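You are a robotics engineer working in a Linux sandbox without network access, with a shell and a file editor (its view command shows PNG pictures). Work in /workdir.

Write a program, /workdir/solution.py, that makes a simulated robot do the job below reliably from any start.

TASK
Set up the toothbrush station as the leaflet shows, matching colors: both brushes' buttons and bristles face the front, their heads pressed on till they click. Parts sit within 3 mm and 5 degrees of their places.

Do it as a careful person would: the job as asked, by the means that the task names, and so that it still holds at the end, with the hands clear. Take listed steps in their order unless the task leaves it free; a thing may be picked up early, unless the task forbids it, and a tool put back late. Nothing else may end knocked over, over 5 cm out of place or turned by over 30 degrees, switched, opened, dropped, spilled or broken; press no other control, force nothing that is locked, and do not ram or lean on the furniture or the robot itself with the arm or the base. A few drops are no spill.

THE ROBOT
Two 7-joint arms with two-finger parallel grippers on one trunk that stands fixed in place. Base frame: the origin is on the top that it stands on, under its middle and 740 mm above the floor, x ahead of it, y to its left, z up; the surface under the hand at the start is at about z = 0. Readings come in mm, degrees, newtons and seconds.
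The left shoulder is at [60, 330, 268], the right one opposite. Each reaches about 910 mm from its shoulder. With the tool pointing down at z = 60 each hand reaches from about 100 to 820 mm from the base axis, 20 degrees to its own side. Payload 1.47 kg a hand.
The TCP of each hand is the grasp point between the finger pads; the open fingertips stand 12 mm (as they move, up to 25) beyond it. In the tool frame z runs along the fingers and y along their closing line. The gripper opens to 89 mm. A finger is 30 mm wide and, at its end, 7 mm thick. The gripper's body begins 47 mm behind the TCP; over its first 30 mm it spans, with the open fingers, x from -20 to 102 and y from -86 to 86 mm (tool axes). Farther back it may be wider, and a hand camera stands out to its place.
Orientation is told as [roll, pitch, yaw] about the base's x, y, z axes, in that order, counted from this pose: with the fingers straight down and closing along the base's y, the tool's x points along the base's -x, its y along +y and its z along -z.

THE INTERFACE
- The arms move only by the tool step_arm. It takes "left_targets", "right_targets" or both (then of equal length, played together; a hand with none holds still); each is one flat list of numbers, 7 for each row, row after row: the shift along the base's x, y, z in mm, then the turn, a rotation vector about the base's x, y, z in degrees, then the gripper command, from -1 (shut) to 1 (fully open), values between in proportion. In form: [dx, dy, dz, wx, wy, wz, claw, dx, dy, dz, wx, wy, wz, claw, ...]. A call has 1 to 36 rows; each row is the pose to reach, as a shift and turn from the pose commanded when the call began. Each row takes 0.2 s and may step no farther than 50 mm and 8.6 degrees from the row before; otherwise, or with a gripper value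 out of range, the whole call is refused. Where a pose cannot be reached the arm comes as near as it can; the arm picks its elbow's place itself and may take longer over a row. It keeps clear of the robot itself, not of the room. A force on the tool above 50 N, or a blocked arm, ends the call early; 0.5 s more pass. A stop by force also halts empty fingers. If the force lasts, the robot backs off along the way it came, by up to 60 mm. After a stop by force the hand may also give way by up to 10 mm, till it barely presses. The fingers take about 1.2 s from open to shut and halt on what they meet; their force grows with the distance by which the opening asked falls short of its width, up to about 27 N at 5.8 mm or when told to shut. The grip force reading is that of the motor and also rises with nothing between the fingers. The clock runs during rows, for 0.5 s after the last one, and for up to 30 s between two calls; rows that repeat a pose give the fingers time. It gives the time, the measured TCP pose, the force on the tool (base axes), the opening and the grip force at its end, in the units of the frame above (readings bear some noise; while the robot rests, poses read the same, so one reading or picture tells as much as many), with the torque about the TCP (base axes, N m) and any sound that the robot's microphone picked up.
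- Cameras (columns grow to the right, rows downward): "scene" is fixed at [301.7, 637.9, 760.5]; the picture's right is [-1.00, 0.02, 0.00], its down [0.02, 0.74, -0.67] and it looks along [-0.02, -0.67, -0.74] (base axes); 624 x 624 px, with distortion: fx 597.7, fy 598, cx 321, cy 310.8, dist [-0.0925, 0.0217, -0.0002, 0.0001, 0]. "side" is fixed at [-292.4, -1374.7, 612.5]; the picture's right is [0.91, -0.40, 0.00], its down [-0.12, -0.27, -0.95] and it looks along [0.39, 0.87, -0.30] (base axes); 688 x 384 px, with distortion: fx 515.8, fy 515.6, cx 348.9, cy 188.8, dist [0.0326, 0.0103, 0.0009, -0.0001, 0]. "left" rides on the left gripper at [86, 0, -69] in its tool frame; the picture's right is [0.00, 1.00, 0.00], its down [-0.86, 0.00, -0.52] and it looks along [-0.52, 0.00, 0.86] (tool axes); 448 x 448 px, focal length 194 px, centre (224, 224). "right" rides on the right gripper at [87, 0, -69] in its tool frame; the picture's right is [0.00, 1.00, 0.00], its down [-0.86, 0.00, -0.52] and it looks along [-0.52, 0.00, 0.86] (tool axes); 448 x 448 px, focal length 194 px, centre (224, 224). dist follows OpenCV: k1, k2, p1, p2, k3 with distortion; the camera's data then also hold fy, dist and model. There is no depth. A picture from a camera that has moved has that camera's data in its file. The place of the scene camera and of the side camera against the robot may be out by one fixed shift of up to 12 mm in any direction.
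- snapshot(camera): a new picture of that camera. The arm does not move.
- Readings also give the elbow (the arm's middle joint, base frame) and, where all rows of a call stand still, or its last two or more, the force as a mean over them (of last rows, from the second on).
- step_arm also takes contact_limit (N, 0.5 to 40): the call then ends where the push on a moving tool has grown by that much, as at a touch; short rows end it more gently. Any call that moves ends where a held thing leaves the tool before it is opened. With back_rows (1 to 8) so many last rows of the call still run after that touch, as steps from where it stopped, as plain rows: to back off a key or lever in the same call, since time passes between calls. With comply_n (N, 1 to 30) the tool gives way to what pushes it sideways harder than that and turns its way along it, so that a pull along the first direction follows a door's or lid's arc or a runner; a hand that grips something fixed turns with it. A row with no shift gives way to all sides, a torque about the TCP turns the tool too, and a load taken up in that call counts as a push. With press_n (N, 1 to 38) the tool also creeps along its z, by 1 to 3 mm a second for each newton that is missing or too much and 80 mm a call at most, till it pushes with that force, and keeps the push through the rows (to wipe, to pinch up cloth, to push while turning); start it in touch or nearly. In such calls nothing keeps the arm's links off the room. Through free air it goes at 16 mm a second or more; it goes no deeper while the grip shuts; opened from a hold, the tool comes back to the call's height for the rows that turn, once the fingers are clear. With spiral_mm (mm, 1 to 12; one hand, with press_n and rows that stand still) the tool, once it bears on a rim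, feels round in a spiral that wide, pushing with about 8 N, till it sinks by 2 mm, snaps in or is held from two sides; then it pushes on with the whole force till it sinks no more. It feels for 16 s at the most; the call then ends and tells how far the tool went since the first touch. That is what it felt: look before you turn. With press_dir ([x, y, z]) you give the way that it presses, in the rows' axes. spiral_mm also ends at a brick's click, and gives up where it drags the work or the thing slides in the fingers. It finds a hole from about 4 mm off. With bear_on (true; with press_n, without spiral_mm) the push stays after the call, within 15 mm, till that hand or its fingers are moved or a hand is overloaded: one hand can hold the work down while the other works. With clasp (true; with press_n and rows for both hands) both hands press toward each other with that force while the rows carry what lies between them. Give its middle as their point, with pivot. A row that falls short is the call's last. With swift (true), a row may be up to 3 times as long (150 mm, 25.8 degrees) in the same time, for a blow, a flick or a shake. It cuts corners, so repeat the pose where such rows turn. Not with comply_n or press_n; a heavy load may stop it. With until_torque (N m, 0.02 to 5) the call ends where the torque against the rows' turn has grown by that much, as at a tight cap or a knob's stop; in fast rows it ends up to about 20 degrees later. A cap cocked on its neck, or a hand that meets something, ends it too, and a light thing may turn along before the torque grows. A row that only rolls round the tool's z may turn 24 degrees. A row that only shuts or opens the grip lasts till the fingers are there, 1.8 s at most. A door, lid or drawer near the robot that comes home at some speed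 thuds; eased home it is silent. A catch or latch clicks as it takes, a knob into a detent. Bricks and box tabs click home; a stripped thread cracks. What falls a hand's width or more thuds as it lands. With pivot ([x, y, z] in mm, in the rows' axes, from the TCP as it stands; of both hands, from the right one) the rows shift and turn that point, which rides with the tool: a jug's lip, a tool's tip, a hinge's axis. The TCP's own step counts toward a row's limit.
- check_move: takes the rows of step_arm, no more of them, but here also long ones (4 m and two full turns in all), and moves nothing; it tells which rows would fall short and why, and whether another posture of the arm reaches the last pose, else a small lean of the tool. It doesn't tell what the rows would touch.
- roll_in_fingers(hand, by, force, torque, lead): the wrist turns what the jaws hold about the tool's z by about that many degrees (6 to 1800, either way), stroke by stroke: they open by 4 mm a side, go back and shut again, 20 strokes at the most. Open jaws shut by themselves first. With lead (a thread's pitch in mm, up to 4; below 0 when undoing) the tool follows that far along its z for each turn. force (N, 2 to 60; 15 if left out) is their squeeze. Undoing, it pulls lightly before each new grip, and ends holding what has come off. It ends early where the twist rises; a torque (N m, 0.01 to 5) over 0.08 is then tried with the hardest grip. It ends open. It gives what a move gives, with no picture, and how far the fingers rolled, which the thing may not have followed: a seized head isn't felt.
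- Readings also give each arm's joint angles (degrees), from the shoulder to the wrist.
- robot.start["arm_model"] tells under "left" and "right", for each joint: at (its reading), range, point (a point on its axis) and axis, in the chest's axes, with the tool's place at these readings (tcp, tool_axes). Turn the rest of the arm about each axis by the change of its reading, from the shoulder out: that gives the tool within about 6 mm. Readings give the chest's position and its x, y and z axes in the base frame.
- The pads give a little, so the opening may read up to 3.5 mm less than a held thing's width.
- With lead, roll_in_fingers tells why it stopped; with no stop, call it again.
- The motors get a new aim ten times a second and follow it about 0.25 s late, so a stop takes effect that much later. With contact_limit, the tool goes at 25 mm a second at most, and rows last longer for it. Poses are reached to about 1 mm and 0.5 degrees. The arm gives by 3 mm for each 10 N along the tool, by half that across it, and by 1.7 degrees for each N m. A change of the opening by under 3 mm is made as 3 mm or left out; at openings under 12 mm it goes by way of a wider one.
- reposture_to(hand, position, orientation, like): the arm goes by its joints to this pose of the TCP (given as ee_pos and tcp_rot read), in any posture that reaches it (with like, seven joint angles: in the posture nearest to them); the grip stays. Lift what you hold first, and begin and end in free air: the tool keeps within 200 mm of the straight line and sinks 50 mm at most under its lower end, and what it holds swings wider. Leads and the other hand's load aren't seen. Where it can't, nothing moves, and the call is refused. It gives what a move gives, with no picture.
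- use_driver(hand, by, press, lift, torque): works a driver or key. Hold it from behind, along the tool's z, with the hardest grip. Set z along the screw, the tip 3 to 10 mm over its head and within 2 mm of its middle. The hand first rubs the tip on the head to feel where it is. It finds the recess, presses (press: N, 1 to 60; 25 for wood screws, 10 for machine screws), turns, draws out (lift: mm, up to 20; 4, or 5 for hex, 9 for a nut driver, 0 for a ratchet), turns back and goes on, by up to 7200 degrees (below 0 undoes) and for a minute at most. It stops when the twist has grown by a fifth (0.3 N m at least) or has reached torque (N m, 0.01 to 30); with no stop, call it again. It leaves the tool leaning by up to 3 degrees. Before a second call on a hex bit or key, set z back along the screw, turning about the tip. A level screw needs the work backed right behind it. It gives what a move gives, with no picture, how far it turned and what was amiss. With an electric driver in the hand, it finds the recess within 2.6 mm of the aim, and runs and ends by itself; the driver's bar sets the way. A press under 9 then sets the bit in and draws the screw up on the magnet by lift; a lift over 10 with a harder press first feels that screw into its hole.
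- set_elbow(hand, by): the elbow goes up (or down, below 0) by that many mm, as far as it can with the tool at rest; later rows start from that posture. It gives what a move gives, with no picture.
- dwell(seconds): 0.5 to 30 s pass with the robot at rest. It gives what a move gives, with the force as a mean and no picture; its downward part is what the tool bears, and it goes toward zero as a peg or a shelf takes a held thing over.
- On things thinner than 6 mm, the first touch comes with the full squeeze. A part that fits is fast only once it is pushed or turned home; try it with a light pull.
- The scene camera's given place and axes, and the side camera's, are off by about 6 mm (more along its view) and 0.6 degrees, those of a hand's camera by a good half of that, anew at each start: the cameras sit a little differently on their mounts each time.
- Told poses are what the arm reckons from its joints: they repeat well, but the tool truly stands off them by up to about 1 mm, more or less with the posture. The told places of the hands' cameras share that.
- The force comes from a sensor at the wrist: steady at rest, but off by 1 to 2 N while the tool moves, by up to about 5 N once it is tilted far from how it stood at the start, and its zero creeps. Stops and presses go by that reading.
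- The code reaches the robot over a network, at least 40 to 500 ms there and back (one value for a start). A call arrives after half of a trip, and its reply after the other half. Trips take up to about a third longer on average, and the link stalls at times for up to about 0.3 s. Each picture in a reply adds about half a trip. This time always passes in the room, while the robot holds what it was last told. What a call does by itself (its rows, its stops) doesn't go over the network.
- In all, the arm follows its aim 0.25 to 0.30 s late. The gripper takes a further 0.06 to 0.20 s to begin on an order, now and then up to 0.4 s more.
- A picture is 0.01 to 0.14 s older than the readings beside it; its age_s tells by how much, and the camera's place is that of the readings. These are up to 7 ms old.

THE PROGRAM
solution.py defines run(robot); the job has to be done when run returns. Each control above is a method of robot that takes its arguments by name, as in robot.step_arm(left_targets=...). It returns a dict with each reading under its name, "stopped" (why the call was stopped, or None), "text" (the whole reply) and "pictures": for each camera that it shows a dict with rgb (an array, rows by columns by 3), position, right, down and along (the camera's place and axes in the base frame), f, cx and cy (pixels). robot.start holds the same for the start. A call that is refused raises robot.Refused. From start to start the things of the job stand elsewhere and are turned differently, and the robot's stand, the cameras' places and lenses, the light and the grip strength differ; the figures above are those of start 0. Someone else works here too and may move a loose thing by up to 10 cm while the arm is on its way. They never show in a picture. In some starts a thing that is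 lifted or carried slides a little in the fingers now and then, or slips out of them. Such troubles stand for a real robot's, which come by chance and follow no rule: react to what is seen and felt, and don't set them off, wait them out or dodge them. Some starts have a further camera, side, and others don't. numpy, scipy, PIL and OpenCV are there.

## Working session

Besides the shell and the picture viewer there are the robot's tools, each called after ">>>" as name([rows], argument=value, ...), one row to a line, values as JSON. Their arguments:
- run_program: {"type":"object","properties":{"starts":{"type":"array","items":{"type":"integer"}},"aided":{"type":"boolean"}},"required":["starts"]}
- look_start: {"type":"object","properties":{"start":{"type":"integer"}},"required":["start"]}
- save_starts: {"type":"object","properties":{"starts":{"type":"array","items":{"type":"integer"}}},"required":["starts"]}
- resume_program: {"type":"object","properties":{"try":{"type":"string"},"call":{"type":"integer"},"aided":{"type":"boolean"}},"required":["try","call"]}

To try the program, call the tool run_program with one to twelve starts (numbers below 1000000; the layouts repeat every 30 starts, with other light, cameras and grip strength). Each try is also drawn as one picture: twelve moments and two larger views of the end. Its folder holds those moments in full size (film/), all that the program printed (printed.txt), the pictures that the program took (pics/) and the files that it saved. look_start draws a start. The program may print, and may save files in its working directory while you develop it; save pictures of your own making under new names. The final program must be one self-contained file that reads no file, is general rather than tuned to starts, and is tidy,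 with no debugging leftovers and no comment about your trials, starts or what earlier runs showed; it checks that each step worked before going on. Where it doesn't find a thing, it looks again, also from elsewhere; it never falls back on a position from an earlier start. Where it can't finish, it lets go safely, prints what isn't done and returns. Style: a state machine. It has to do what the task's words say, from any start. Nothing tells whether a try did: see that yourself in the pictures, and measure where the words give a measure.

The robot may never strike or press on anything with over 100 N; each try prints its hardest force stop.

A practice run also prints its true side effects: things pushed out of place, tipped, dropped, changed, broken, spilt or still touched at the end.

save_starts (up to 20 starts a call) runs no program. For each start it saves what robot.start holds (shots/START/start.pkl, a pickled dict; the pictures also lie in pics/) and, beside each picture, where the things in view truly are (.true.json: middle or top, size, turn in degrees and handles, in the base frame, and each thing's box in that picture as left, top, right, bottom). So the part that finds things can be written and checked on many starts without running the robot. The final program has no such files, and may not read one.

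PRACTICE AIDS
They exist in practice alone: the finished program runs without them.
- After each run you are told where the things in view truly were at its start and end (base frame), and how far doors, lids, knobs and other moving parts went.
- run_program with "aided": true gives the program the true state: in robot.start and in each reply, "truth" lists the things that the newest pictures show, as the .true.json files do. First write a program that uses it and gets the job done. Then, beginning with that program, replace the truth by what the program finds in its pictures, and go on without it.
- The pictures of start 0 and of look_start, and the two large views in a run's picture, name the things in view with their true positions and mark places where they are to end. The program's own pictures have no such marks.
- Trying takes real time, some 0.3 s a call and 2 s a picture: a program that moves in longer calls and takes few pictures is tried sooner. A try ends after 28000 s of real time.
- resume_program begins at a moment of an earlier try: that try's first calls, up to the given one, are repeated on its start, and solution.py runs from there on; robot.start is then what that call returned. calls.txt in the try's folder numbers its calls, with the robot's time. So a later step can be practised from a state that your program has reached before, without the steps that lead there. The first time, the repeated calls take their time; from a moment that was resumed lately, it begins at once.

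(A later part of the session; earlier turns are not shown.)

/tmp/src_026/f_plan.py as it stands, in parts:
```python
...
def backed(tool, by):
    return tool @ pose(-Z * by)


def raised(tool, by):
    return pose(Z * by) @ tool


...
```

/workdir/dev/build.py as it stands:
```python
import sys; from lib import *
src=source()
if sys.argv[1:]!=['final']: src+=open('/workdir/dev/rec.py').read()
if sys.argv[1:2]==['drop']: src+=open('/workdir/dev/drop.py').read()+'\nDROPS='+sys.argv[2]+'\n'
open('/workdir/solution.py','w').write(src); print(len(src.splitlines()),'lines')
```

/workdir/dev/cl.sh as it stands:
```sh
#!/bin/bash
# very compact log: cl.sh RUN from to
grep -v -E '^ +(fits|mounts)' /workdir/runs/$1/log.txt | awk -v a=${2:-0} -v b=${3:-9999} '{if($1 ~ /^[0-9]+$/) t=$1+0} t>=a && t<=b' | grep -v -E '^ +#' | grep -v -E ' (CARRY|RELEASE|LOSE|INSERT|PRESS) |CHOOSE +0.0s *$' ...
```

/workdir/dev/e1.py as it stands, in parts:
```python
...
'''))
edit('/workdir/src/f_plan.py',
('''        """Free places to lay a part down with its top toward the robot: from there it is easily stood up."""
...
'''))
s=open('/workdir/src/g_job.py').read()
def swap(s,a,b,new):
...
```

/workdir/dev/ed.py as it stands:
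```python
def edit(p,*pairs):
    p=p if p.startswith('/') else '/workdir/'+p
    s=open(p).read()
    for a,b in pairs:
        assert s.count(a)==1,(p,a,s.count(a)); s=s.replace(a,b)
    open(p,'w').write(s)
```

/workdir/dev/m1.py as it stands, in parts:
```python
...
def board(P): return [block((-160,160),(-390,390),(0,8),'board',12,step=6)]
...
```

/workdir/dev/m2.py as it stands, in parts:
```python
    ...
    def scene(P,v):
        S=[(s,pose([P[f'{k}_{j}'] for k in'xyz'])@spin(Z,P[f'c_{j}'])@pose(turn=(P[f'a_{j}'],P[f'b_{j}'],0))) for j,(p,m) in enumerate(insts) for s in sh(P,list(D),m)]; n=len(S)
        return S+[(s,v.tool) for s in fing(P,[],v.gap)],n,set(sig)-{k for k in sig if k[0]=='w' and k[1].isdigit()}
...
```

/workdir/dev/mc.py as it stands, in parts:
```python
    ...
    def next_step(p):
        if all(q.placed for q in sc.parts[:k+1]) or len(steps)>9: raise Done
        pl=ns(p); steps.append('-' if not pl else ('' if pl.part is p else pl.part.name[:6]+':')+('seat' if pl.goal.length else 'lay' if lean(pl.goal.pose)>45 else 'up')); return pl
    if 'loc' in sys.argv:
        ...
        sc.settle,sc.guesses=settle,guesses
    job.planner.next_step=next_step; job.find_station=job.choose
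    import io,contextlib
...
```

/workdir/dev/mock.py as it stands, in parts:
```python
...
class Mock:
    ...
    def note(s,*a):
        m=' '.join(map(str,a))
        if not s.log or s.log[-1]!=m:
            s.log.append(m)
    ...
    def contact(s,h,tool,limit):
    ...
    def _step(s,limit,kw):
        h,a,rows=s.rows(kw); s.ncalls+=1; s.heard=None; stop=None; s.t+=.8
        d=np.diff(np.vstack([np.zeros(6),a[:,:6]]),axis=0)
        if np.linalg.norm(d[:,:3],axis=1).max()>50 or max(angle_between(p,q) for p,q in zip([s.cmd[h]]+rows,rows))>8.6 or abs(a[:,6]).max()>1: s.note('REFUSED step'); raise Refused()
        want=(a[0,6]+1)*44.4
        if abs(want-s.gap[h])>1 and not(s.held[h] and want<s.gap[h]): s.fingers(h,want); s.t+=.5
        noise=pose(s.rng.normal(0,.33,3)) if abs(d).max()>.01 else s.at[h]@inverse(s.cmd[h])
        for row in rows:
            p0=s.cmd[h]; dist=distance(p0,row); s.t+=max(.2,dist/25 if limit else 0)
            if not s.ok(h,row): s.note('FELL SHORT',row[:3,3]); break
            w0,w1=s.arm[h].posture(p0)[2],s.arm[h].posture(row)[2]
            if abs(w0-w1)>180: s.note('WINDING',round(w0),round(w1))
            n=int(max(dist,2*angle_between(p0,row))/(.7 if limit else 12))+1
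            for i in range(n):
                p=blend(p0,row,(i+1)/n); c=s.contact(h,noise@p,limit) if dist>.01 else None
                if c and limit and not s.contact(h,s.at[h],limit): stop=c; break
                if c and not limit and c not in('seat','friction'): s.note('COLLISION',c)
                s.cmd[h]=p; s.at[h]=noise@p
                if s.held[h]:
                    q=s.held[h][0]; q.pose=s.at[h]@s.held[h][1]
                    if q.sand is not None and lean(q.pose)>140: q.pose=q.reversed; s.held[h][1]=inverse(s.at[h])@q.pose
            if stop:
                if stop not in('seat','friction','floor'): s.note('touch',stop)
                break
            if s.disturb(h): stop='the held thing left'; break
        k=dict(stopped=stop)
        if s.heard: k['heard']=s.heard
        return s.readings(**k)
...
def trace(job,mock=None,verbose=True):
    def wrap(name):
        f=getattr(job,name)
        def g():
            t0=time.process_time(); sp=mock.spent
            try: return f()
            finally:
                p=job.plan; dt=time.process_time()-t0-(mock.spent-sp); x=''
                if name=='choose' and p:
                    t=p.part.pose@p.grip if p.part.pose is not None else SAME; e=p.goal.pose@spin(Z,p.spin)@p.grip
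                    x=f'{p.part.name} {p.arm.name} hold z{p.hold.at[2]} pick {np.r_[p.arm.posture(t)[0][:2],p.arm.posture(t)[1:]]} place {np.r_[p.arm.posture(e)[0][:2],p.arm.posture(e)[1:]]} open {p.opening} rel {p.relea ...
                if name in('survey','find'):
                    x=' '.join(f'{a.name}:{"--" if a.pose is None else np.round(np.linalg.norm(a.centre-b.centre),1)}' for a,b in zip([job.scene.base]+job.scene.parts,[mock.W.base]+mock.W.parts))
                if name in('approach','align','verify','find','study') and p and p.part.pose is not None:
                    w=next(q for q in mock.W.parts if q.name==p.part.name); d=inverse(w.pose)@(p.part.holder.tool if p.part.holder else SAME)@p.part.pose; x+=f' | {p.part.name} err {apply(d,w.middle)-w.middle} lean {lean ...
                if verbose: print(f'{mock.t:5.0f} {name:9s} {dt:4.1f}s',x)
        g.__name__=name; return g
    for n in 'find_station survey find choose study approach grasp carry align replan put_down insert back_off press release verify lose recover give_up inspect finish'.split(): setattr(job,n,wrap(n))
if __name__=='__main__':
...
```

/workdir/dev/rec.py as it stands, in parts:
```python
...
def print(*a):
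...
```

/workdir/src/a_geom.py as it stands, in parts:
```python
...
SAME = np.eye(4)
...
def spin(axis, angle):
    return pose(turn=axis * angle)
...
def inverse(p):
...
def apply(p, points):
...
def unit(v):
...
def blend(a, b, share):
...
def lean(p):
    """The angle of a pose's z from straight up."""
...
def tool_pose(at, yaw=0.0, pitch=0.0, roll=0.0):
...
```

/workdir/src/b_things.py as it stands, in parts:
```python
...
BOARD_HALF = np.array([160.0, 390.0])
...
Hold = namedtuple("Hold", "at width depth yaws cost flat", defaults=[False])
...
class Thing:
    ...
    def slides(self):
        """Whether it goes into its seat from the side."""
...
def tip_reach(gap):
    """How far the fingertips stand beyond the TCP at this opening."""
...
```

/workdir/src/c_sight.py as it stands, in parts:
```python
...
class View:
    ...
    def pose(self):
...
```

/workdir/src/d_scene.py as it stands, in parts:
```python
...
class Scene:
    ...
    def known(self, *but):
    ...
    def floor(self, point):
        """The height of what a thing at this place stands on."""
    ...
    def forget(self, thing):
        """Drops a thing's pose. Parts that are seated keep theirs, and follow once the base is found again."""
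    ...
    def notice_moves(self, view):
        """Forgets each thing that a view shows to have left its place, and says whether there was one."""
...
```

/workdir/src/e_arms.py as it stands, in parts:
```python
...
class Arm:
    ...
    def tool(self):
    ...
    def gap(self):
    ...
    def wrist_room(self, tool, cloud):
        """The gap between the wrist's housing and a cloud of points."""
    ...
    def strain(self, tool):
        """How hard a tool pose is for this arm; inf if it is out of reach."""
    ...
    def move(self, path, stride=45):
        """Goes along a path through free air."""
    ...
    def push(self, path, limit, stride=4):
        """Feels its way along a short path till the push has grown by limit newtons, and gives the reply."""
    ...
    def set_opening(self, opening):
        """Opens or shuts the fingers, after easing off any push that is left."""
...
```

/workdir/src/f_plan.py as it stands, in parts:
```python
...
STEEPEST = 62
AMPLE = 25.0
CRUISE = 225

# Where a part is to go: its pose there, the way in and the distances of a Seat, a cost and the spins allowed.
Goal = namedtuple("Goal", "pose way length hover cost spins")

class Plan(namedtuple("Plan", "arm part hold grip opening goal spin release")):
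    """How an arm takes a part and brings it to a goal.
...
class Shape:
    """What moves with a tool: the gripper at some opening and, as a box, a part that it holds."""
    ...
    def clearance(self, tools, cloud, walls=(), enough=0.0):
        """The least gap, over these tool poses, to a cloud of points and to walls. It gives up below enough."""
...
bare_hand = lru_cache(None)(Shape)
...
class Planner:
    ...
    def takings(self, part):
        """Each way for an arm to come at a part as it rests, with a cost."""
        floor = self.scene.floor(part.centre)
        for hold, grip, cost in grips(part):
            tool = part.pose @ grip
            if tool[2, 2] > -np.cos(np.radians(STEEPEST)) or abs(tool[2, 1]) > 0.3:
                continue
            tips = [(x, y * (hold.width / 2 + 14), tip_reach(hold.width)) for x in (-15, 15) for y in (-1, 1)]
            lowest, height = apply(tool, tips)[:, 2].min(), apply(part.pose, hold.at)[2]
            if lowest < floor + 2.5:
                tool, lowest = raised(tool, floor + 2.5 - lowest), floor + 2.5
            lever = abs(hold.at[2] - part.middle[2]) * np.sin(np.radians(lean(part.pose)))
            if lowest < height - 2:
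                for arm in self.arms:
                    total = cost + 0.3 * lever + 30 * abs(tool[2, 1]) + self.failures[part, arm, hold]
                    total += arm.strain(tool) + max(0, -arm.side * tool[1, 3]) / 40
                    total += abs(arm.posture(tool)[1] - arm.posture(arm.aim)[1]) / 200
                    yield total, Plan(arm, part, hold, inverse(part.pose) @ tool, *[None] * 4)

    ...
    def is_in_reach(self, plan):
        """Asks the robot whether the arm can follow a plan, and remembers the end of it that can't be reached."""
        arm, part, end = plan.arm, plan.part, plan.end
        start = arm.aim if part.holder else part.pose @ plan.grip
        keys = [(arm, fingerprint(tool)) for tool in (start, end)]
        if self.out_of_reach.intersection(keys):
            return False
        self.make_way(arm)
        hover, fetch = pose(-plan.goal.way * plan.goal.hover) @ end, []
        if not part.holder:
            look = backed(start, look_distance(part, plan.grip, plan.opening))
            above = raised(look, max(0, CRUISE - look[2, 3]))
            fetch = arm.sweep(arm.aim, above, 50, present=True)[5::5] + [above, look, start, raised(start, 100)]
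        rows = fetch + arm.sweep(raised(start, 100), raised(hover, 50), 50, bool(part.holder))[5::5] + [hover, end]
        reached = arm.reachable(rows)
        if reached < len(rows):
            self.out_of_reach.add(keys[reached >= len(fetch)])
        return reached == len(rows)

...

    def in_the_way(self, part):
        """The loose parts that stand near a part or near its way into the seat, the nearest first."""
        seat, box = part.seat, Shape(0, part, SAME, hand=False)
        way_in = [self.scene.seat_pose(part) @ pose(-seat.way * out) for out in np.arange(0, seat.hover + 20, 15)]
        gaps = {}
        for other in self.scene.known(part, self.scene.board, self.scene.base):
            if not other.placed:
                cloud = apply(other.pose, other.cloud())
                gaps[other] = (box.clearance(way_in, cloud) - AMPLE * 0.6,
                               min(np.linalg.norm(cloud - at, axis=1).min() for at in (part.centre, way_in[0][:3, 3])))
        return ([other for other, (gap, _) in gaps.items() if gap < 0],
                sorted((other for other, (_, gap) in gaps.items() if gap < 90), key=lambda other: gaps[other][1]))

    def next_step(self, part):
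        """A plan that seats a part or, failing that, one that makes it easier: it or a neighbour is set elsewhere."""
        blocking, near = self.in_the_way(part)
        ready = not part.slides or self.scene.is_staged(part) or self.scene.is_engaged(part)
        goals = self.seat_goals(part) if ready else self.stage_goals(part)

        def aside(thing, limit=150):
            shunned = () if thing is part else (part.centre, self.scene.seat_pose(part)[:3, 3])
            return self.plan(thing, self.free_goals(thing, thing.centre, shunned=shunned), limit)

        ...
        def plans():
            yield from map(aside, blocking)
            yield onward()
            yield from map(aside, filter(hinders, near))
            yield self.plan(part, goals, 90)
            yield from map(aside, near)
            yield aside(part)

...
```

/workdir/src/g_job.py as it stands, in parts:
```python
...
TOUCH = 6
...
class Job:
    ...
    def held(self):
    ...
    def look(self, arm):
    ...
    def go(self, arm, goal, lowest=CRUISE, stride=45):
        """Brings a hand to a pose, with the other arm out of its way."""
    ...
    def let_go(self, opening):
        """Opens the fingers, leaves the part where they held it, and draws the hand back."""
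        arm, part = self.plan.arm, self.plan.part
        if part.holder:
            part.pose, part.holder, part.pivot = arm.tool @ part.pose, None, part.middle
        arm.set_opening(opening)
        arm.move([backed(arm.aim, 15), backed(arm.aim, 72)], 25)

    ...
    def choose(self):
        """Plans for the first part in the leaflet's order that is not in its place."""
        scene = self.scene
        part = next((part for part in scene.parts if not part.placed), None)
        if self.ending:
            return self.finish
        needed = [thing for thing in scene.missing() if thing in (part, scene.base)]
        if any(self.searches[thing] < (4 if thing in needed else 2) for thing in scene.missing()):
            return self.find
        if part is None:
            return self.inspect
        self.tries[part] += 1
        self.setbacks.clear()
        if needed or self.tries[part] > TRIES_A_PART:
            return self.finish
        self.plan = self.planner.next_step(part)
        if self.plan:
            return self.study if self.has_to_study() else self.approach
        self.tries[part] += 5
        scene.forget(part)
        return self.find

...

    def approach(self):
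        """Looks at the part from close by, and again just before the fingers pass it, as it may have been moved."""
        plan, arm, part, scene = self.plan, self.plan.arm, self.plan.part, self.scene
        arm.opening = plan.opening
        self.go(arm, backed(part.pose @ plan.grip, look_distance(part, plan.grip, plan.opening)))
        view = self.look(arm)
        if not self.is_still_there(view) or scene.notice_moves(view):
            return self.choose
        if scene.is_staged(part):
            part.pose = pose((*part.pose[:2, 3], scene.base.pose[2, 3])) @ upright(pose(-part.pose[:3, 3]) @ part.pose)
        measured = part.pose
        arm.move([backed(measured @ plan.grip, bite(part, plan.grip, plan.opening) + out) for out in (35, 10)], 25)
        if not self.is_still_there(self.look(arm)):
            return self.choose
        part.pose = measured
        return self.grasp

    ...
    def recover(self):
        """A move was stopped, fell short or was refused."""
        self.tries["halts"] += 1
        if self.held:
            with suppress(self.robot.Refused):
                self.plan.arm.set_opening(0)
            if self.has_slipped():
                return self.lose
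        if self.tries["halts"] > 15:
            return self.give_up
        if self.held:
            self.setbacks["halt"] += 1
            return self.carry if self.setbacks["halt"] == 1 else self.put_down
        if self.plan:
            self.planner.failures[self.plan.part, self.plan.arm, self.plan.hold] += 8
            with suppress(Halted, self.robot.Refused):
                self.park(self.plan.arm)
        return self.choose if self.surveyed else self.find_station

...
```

```bash
cd /workdir/dev; export OMP_NUM_THREADS=1; cat > p.py <<'EOF'
from ed import edit
edit('src/f_plan.py',
('''CRUISE = 225
''','''CRUISE = 225
# No hold at all: the fingers are shut and push the part.
SHUT = Hold((0, 0, 0), 0, 0, None, 0)
'''),
('''                    total = cost + 0.3 * lever + 30 * abs(tool[2, 1]) + self.failures[part, arm, hold]
''','''                    total = cost + 0.3 * lever + 30 * abs(tool[2, 1])
                    total += self.failures[part, arm, hold] + self.failures[part, arm]
'''),
('''[5::5] + [hover, end]
''','''[5::5]
        rows += [hover, end, backed(end, BACK_OUT)]
'''),
('''AMPLE = 25.0
''','''AMPLE = 25.0
BACK_OUT = 72
'''),
('''    def in_the_way(self, part):
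''','''    def slides(self, part, cloud):
        """The shifts along the board that bring a lying part, without meeting anything, to where it has room."""
        box = Shape(0, part, SAME, hand=False)
        least = min(box.clearance([part.pose], cloud, enough=-AMPLE), 0) - 1
        for heading, length in itertools.product(range(0, 360, 10), [range(10, 180, 10)]):
            for shift in np.outer(length, spin(Z, heading)[:3, 0]):
                room = box.clearance([pose(shift) @ part.pose], cloud)
                if room > 20 and np.linalg.norm(shift) > 25:
                    if (abs(apply(inverse(self.scene.board.pose), part.centre + shift)[:2]) < BOARD_HALF - 40).all():
                        yield heading, shift
                    break
                if room < least:
                    break

    def nudge(self, part):
        """A plan to push a lying part out into the open with the shut fingers, or None."""
        cloud, own = self.cloud(self.scene.known(part)), apply(part.pose, part.cloud())
        hand, lowest, ways = bare_hand(0), own[:, 2].min() + 3 + tip_reach(0), []
        for heading, shift in self.slides(part, cloud):
            way, length = unit(shift), np.linalg.norm(shift)
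            lead = 21 - ((own - part.centre) @ way).min()
            for arm, turn, aside in itertools.product(self.arms, range(0, 360, 90), (0, 5, -5)):
                at = part.centre - way * lead + np.cross(Z, way) * aside
                start = tool_pose((*at[:2], lowest), heading + turn)
                goal = Goal(pose(shift + way * 12) @ part.pose, -Z, 0, 0, 0, [0])
                plan = Plan(arm, part, SHUT, inverse(part.pose) @ start, 0, goal, 0, 40)
                cost = arm.strain(start) + length / 10 + abs(aside) / 2 + self.failures[part, arm]
                ways += [(cost + 4 * bool(turn % 180), plan)] * int(cost < 60)
        for _, plan in sorted(ways, key=lambda way: way[0]):
            start = part.pose @ plan.grip
            path = [blend(start, plan.end, share) for share in np.linspace(0, 1, 12)]
            path += [raised(tool, by) for tool in (start, plan.end) for by in range(20, 200, 20)]
            if (hand.clearance(path, cloud, self.scene.walls, 2) >= 2 and hand.clearance([start], own) >= 1
                    and plan.arm.wrist_room(start, cloud) > 0 and self.is_in_reach(plan)):
                return plan
        return None

    def in_the_way(self, part):
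'''),
('''            yield self.plan(part, goals, 90)
''','''            yield self.plan(part, goals, 90)
            yield lean(part.pose) > 20 and self.nudge(part)
'''),
('''        """A plan that seats a part or, failing that, one that makes it easier: it or a neighbour is set elsewhere."""''',
 '''        """A plan that seats a part or, failing that, one that makes it easier: it or a neighbour is put elsewhere."""'''),
('''        for heading, length in itertools.product(range(0, 360, 10), [range(10, 180, 10)]):
            for shift in np.outer(length, spin(Z, heading)[:3, 0]):
''','''        for heading in range(0, 360, 10):
            for shift in np.outer(range(10, 180, 10), spin(Z, heading)[:3, 0]):
'''))
edit('src/g_job.py',
("backed(arm.aim, 72)]","backed(arm.aim, BACK_OUT)]"),
('''        if self.plan:
            return self.study if''','''        if self.plan and self.plan.hold is SHUT:
            return self.nudge
        if self.plan:
            return self.study if'''),
('''    def approach(self):
''','''    def nudge(self):
        """Pushes a part that can't be taken where it lies out into the open, and looks for it there."""
        plan, arm, part = self.plan, self.plan.arm, self.plan.part
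        start, arm.opening = part.pose @ plan.grip, plan.release
        self.go(arm, raised(start, BACK_OUT))
        if self.scene.notice_moves(self.look(arm)):
            return self.choose
        arm.set_opening(0)
        if not arm.push([start], TOUCH)["stopped"]:
            arm.push([plan.end], TOUCH)
        part.pose = arm.tool @ inverse(plan.grip)
        self.scene.forget(part)
        arm.move([raised(arm.aim, BACK_OUT)], 25)
        arm.set_opening(plan.release)
        return self.choose

    def approach(self):
'''),
('''            self.planner.failures[self.plan.part, self.plan.arm, self.plan.hold] += 8
''','''            self.planner.failures[self.plan.part, self.plan.arm, self.plan.hold] += 4
            self.planner.failures[self.plan.part, self.plan.arm] += 4
'''))
edit('dev/mock.py',("choose study approach","choose study nudge approach"),
("                if c and limit and not s.contact(h,s.at[h],limit): stop=c; break\n","""                q=c and limit and not s.held[h] and s.gap[h]<1 and abs((row-p0)[2,3])<.3 and next((q for q in s.W.parts if c=='hand hits '+q.name and lean(q.pose)>20),None)
                if q: q.pose=pose((p-s.cmd[h])[:3,3])@q.pose; c=None; s.note('pushed',q.name)
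                if c and limit and not s.contact(h,s.at[h],limit): stop=c; break
"""))
edit('dev/rec.py',("choose study approach","choose study nudge approach"))
edit('dev/mc.py',("('seat' if pl.goal.length else","('nudge' if pl.hold is SHUT else 'seat' if pl.goal.length else"))
EOF
python p.py; (for s in 8 19 90 18 25 75; do python mc.py $s $((s+1)); done 2>&1 | cut -c1-250 > /tmp/a.txt) & for s in 100 112 95 23 116; do python mc.py $s $((s+1)); done 2>&1 | cut -c1-250; wait; cat /tmp/a.txt
```

```text
100 23 blue head BAD [('blue head', array([-166.1,  168.8,   90. ,    2.7]))] [-70. -92.] [0. 1.] ['-', '-', '-'] [] sim 72 cpu 32
112 5 yellow head ok [ -68. -149.] [-1.  -0.2] ['green :up', 'cover:up', 'nudge', 'up', 'seat'] ['pushed yellow head'] sim 157 cpu 33
95 13 cup ok [-42. 196.] [-0.9  0.4] ['up', 'up', 'up', 'up', 'up', 'up', 'up', 'lay', 'seat'] ['FELL SHORT [306.7 207.5 449.9]', 'FELL SHORT [306.6 207.8 449.9]', 'FELL SHORT [295.4 193.8 450.3]', 'FELL SHORT [306.7 207.7 450.1]', 'FELL SHORT [295.5
23 1 blue handle ok [ 69. 193.] [ 0.4 -0.9] ['up', 'seat', 'seat'] [] sim 70 cpu 11
116 7 yellow head BAD [('yellow head', array([-23.6,  80.8,  90. , 113.5]))] [ -62. -117.] [ 0.4 -0.9] ['green :up', '-', '-', '-'] [] sim 140 cpu 33
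8 21 green head BAD [('green head', array([-27.5,  88.4,  90. ,  78.5]))] [  -5. -148.] [1.  0.2] ['cover:up', '-', '-', '-'] [] sim 91 cpu 29
19 17 cover ok [ -78. -137.] [ 0.6 -0.8] ['nudge', 'up', 'seat'] ['pushed cover'] sim 101 cpu 19
90 19 cover ok [ -18. -171.] [-0.9  0.3] ['nudge', 'up', 'seat', 'seat', 'seat'] ['pushed cover'] sim 137 cpu 22
18 26 cover ok [  27. -196.] [ 1. -0.] ['up', 'seat'] [] sim 75 cpu 9
25 15 yellow head ok [-137. -163.] [ 0.2 -1. ] ['lay', 'up', 'seat'] [] sim 103 cpu 14
75 19 yellow head ok [-113. -115.] [-0.6 -0.8] ['lay', 'up', 'seat', 'seat'] [] sim 111 cpu 17
```

```bash
cd /workdir/dev; export OMP_NUM_THREADS=1; cat > p.py <<'EOF'
from ed import edit
edit('dev/mc.py',("    job.planner.next_step=next_step;","""    if 'nud' in sys.argv:
        def nudge(p,f=job.planner.nudge):
            cl=job.planner.cloud(sc.known(p)); print('  low',apply(p.pose,p.cloud())[:,2].min(),'c0',Shape(0,p,SAME,hand=False).clearance([p.pose],cl,enough=-25),[(h,round(np.linalg.norm(s))) for h,s in job.planner.slides(p,cl)]); return f(p)
        job.planner.nudge=nudge
    job.planner.next_step=next_step;"""))
EOF
python p.py; python mc.py 100 101 v nud | grep low | head -1 & python mc.py 8 9 v nud | grep low | head -1; wait;  python mc.py 116 117 v nud | grep low | head -1; python mc.py 90 91 v | sed 's/base:.*pink head:[0-9.]*//' | cut -c1-150 | tail -22
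```

```text
   18 find       1.7s base:0.1 drawer:0.1 sand timer:0.2 yellow head:0.2 green head:0.2 cover:0.0 cup:0.0 pink handle:0.0 blue handle:0.0 blue head:0.0 pink head:0.0
   17 find       1.8s base:0.0 drawer:0.0 sand timer:0.0 yellow head:0.0 green head:0.0 cover:0.0 cup:0.0 pink handle:0.0 blue handle:0.0 blue head:0.6 pink head:0.0
   17 find       1.8s base:0.2 drawer:0.2 sand timer:0.2 yellow head:-- green head:0.0 cover:0.0 cup:0.0 pink handle:0.0 blue handle:0.0 blue head:0.0 pink head:0.0
   88 grasp      0.0s 
   92 carry      0.1s 
   92 align      0.3s  | cover err [ 0.5  0.1 -0.3] lean 0.1 spin -0.0
   98 insert     0.0s 
  101 release    0.0s 
  101 verify     0.2s  | cover err [-1.4  0.4  0.2] lean 2.3 spin 0.0
  102 choose     0.4s cover right hold z104 pick [ -0.9  -2.1   0.   43.3 334.4] place [ -0.   -0.    0.   41.9 339.2] open 34 rel 32 SEAT
  107 approach   0.3s  | cover err [-1.5  0.6  0.1] lean 2.5 spin 0.0
  110 grasp      0.0s 
  111 insert     0.0s 
  114 release    0.0s 
  115 verify     0.2s  | cover err [-2.   0.5  0.1] lean 3.0 spin 0.0
  115 choose     0.4s cover right hold z104 pick [ -1.1  -2.8 -15.   58.8 333. ] place [ -0.   -0.    0.   41.9 339.2] open 34 rel 32 SEAT
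  121 approach   0.3s  | cover err [-2.2  0.8  0.2] lean 3.0 spin -0.0
  124 grasp      0.0s 
  127 carry      0.0s 
  128 align      0.3s  | cover err [ 0.5 -0.1 -0.1] lean 0.1 spin -0.0
  134 insert     0.0s 
  137 release    0.0s 
  137 verify     0.2s  | cover err [-0.8  1.   0.2] lean 1.7 spin -0.0
  137 choose     0.0s cover right hold z104 pick [ -0.5  -1.6  -0.   42.8 335.5] place [ -0.   -0.    0.   41.9 339.2] open 34 rel 32 SEAT
90 19 cover ok [ -18. -171.] [-0.9  0.3] ['nudge', 'up', 'seat', 'seat', 'seat'] ['pushed cover'] sim 137 cpu 21
```

```bash
cd /workdir/dev; export OMP_NUM_THREADS=1; python mc.py 100 101 v nud | grep ' c0 ' | head -1 & python mc.py 8 9 v nud | grep ' c0 ' | head -1; wait;  python mc.py 116 117 v nud | grep ' c0 ' | head -1
```

```text
  low 7.592595699458557 c0 1.1982796731285816 [(180, 100), (190, 100), (200, 70), (210, 50), (220, 40), (230, 40), (240, 40), (250, 50), (260, 70)]
  low 7.194079209055235 c0 4.375366610022062 [(110, 100), (120, 80), (130, 30), (140, 30), (150, 30), (160, 30), (170, 30), (180, 30), (190, 30), (200, 30), (210, 30), (220, 30), (230, 30), (240, 30), (250, 40), (260, 80), (270, 100)]
  low 9.44257605334268 c0 -1.0958440629634367 [(120, 100), (130, 80), (140, 70), (150, 50), (160, 40), (170, 40), (180, 40), (190, 30), (200, 30), (210, 30), (220, 30), (230, 40), (240, 80), (250, 90)]
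```

```bash
cd /workdir/dev; export OMP_NUM_THREADS=1; cat > p.py <<'EOF'
from ed import edit
edit('src/f_plan.py',
('''        for heading in range(0, 360, 10):
            for shift in np.outer(range(10, 180, 10)''','''        for heading in np.degrees(np.arctan2(part.pose[1, 2], part.pose[0, 2])) + np.arange(0, 360, 10):
            for shift in np.outer(range(10, 220, 10)'''),
('''        hand, lowest, ways = bare_hand(0), own[:, 2].min() + 3 + tip_reach(0), []
''','''        hand, ways = bare_hand(0), []
        lowest = max(own[:, 2].min(), self.scene.floor(part.centre)) + 3.5 + tip_reach(0)
'''),
('''            lead = 21 - ((own - part.centre) @ way).min()
            for arm, turn, aside in itertools.product(self.arms, range(0, 360, 90), (0, 5, -5)):
                at = part.centre - way * lead + np.cross(Z, way) * aside
''','''            tail = own[own @ way < (own @ way).min() + 8].mean(0)
            for arm, turn, aside in itertools.product(self.arms, range(0, 360, 90), (0, 4, -4, 8, -8)):
                at = tail - way * 25 + np.cross(Z, way) * aside
'''))
EOF
python p.py; (for s in 8 19 90; do python mc.py $s $((s+1)); done 2>&1 | cut -c1-250 > /tmp/a.txt) & for s in 100 112 116; do python mc.py $s $((s+1)); done 2>&1 | cut -c1-250; wait; cat /tmp/a.txt; bash cl.sh 026_start65 170 345 150
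```

```text
100 23 blue head BAD [('blue head', array([-166.1,  168.8,   90. ,    2.7]))] [-70. -92.] [0. 1.] ['-', '-', '-'] [] sim 72 cpu 34
112 5 yellow head ok [ -68. -149.] [-1.  -0.2] ['green :up', 'cover:up', 'nudge', 'lay', 'up', 'up', 'seat'] ['pushed yellow head', 'touch hand hits wall'] sim 181 cpu 38
116 7 yellow head ok [ -62. -117.] [ 0.4 -0.9] ['nudge', 'lay', 'lay', 'up', 'seat'] ['pushed yellow head'] sim 194 cpu 32
8 21 green head ok [  -5. -148.] [1.  0.2] ['cover:up', 'nudge', 'up', 'seat'] ['pushed green head'] sim 126 cpu 22
19 17 cover ok [ -78. -137.] [ 0.6 -0.8] ['nudge', 'up', 'seat'] ['pushed cover'] sim 113 cpu 19
90 19 cover ok [ -18. -171.] [-0.9  0.3] ['nudge', 'up', 'seat'] ['pushed cover'] sim 102 cpu 19
174 FIND 
 sand timer MISSING
211 FIND 
 sand timer MISSING
252 FIND 
 sand timer MISSING
291 FIND 
 sand timer MISSING
DROP test: gave up on sand timer
299 CHOOSE yellow head right hold z68 pick [ -0.1 0.1 -90.6 104. 159.9] place [ 0.1 0.2 -89.9 113.6 307.6] SEAT
304 APPROACH yellow head err [-0.4 1.2 -1.5] yaw -0.6 lean 0.3/0 
307 GRASP yellow head err [ 0.2 1.2 -1.4] yaw -0.6 lean 0.3/0 
310 ALIGN yellow head err [ 0.5 0.4 -1.9] yaw -0.0 lean 0.8/1 | in hand [-0.1 -0.1 0.3] [ 0.5 -0.5 -0.1]
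317 VERIFY yellow head err [-0.3 0.9 -0.7] yaw -0.0 lean 0.7/0 | off [-0. 0.9 0.7 0.1] placed True
317 CHOOSE cover right hold z104 pick [ 0. 0.1 -30. 40.7 306.4] place [ -0. -0. -30. 26.1 360.3] ASIDE
324 APPROACH cover err [-0.2 0.6 -2.4] lean 0.1/0 
328 GRASP cover err [-0.8 0.6 -2.4] lean 0.7/0 
330 ALIGN cover err [ 0.3 0.3 -1.9] lean 0.5/1 | in hand [-0.7 0.5 -0.8] [-0.3 0.2 -0. ]
336 VERIFY cover err [ 0.1 0.9 -2. ] lean 0.0/0 | off [-26.1 204.2 0.2 0. ] placed False
336 CHOOSE green head right hold z68 pick [ -0.1 0.1 -89.4 99.2 232.9] place [ 0.1 0.2 -89.9 116.9 317.2] SEAT
341 APPROACH green head err [-0.6 0.9 -2.5] yaw 0.6 lean 0.3/0 
345 GRASP green head err [ 0.5 0.8 -2.6] yaw 0.6 lean 0.2/0 
DROP green head near [ 396. -159.6 123.1]
```

```bash
cd /workdir/dev; export OMP_NUM_THREADS=1; cat > p.py <<'EOF'
from ed import edit
import re
s=open('/workdir/src/f_plan.py').read(); a=s.index('    def nudge(self'); b=s.index('    def in_the_way')
s=s[:a]+'''    def strokes(self, part, cloud):
        """Each way for the shut fingers to push a lying part out into the open from its near end, with a cost."""
        own = apply(part.pose, part.cloud())
        floor = max(own[:, 2].min(), self.scene.floor(part.centre))
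        tips = (0, 0), (30, 0), (-30, 0), (0, 25), (0, -25)
        for heading, shift in self.slides(part, cloud):
            way = unit(shift)
            tail = own[own @ way < (own @ way).min() + 8].mean(0)
            goal = Goal(pose(shift + way * 12) @ part.pose, -Z, 0, 0, 0, [0])
            for turn, (pitch, roll), aside in itertools.product(range(0, 360, 90), tips, (0, 6, -6)):
                x, y, _ = tail - way * 25 + np.cross(Z, way) * aside
                tip = tool_pose((x, y, floor + 3.5 + abs(pitch) / 4 + abs(roll) / 8), heading + turn, pitch, roll)
                start = backed(tip, tip_reach(0))
                for arm in self.arms:
                    cost = np.linalg.norm(shift) / 10 + abs(aside) / 2 + turn % 180 / 20 + self.failures[part, arm]
                    yield cost + arm.strain(start), Plan(arm, part, SHUT, inverse(part.pose) @ start, 0, goal, 0, 40)

    def nudge(self, part):
        """The best stroke in which the hand meets nothing but the part, or None."""
        cloud, own, hand = self.cloud(self.scene.known(part)), apply(part.pose, part.cloud()), bare_hand(0)
        for cost, plan in sorted(self.strokes(part, cloud), key=lambda stroke: stroke[0]):
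            start = part.pose @ plan.grip
            if cost < 60 and hand.clearance([start], cloud) >= 2 and hand.clearance([start], own) >= 1:
                path = [blend(start, plan.end, share) for share in np.linspace(0, 1, 12)]
                path += [raised(tool, by) for tool in (start, plan.end) for by in range(20, 200, 20)]
                if (hand.clearance(path, cloud, self.scene.walls, 2) >= 2 and plan.arm.wrist_room(start, cloud) > 0
                        and self.is_in_reach(plan)):
                    return plan
        return None

'''+s[b:]
open('/workdir/src/f_plan.py','w').write(s)
EOF
python p.py; python mc.py 100 101 & python mc.py 8 9; wait; bash cl.sh 026_start65 345 520 165
```

```text
8 21 green head ok [  -5. -148.] [1.  0.2] ['cover:up', 'nudge', 'up', 'seat'] ['pushed green head'] sim 126 cpu 23
100 23 blue head ok [-70. -92.] [0. 1.] ['nudge', 'lay', 'up', 'seat'] ['pushed blue head'] sim 142 cpu 25
345 GRASP green head err [ 0.5 0.8 -2.6] yaw 0.6 lean 0.2/0 
DROP green head near [ 396. -159.6 123.1]
350 RECOVER 
 FORGET green head
363 FIND 
 sand timer MISSING
 green head err [-0.4 1.3 -0.5] yaw 72.4 lean 89.8/90
363 CHOOSE green head right hold z68 pick [ 37.7 28.6 -76.6 75.6 426.7] place [ 22.5 39. -210. 214.9 299.6] ASIDE
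372 APPROACH green head err [-1.6 2. -0.3] yaw 72.1 lean 89.8/90 
375 GRASP green head err [-6.6 -1. 0.7] yaw 85.6 lean 89.8/91 
382 ALIGN green head err [ 1.9 5.4 -1.2] yaw -2.0 lean 0.1/10 | in hand [-0.1 -6.1 0.1] [-0.1 -0.1 0.2]
 FORGET green head
396 FIND 
 sand timer MISSING
 green head err [-0.4 0.6 -2.1] yaw 1.8 lean 94.3/94
396 CHOOSE green head right hold z16 pick [ -4.4 -1.1 -237.6 283.8 158.7] place [ -1. 1. -225. 288.5 370.5] ASIDE
408 APPROACH green head err [ 0.4 1.1 -2.1] yaw 1.4 lean 94.3/94 
411 GRASP green head err [ 0.3 0. -2.1] yaw 0.4 lean 94.3/94 
416 ALIGN green head err [ 0.3 1.4 -0.9] yaw -1.6 lean 89.0/89 | in hand [-0.4 -1.2 -0.7] [ 3.3 -1. -0.3]
421 VERIFY green head err [1.4 0.5 1.2] yaw 1.2 lean 90.1/94 | off [-28.1 249.4 90.3 134.9] placed False
434 CHOOSE green head left hold z16 pick [ -0.8 0.8 134.1 186.9 252.7] place [ 0. 1.1 90. 146.1 252.1] ASIDE
441 APPROACH green head err [-0.1 0.3 1.3] yaw 1.3 lean 90.1/94 
444 GRASP green head err [-0.1 0.2 1.3] yaw 1.3 lean 90.1/94 
448 ALIGN green head err [-1.4 1.1 -1. ] yaw 3.1 lean 94.2/94 | in hand [-0.2 1.1 -0.1] [-1.8 4.2 -0.2]
454 VERIFY green head err [-0.4 0.8 1.2] yaw 0.8 lean 90.1/94 | off [-28.3 256. 90.1 90.4] placed False
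454 CHOOSE green head left hold z16 pick [-45.5 12.7 96.4 116.4 178.7] place [ 31.8 -31.8 45. 130.1 324.7] ASIDE
461 APPROACH green head err [0.1 0.9 1.4] yaw 0.5 lean 90.1/94 
466 GRASP green head err [0.2 1. 1.5] yaw 1.5 lean 90.1/93 
471 ALIGN green head err [-2.1 -1.6 -1.5] yaw 10.5 lean 1.8/3 | in hand [1.4 5.1 0.8] [ 0.1 -1.5 1.7]
476 VERIFY green head err [-1.6 -1.3 -0.3] yaw 0.5 lean 0.2/0 | off [-34.6 286.6 0.2 20.5] placed False
482 CHOOSE green head right hold z68 pick [ -0.1 0.2 -69.5 136.2 376. ] place [ 0. 0.4 -90. 117. 318.1] SEAT
488 APPROACH green head err [-1.1 1. -0.4] yaw -2.5 lean 0.1/0 
492 GRASP green head err [-0.3 1.9 -0.3] yaw -1.5 lean 0.1/1 
496 ALIGN green head err [ 0.2 2.8 -0.3] yaw -1.0 lean 1.3/0 | in hand [ 1.7 -0. 0.4] [-0.3 -1.1 0. ]
503 VERIFY green head err [-0.1 1.5 -0.8] yaw -1.0 lean 0.5/0 | off [-0.1 0.9 0.5 0. ] placed True
503 CHOOSE cover right hold z104 pick [ -0. -0. -29.9 25.9 359.3] place [ 0. 0.4 0. 25.1 329.2] SEAT
509 APPROACH cover err [-0.7 1.1 -1.1] lean 0.0/0 
512 GRASP cover err [-0.5 0.3 -1.1] lean 0.1/0 
517 ALIGN cover err [-0.2 0.3 -1.1] lean 0.9/0 | in hand [-0.9 0.3 -0.3] [0.3 0.5 0.1]
```

```bash
cd /workdir/dev; export OMP_NUM_THREADS=1; python mock.py "[6,22]" ms 2>&1 | grep -v "^The" | cut -c1-300 > /tmp/a.txt & python mock.py "[18,24]" msd 2>&1 | grep -v "^The"| cut -c1-300; wait; cat /tmp/a.txt; python build.py; rm -rf /tmp/src_027; cp -r ../src /tmp/src_027
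```

```text
START 18 msd 0 ok [] sim 791 pics 120 calls 250 cpu 78 ['set down drawer', 'moved green head [ 383.1 -251.7   47.4]', 'slip green head [ 387.6 -247.8   15.1]', 'slide green head [-0.9  0.   3.3] -1.6', 'laid down green head', 'FELL SHORT [293.9 227.4  97.6]', 'FELL SHORT [293.9 227.4  95.1]', 'laid 
START 24 msd 0 ok [] sim 662 pics 110 calls 212 cpu 55 ['slide drawer [-0.5  0.   4.9] -1.3', 'DROPPED by release drawer -0.3627107013280497', 'COLLISION hand hits drawer', 'set down drawer', 'set down blue handle', 'slide sand timer [-0.1  0.   3. ] -0.9', 'moved cover [ 458.  -253.8   63.6]', 'sli
START 6 ms 0 ok [] sim 487 pics 83 calls 147 cpu 45 ['set down drawer', 'moved sand timer [456.6 279.9  48.6]', 'slide sand timer [-1.6  0.   2.9] -2.6', 'touch rim sand timer 1.9', 'slide yellow head [3.8 0.  2.2] 3.0', 'moved green head [ 310.8 -188.6   47.4]', 'moved cover [ 494.8 -251.9   63.6]'
START 22 ms 0 ok [] sim 416 pics 68 calls 129 cpu 34 ['set down drawer', 'moved sand timer [425.5   3.2  48.6]', 'moved yellow head [ 228.8 -148.7   47.4]', 'slide cover [-3.4  0.   3.2] 0.3', 'slide pink handle [0.7 0.  4.5] -0.1', 'slide blue handle [0.4 0.  3.4] 2.0', 'moved blue head [ 184.4 -29
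2133 lines
```

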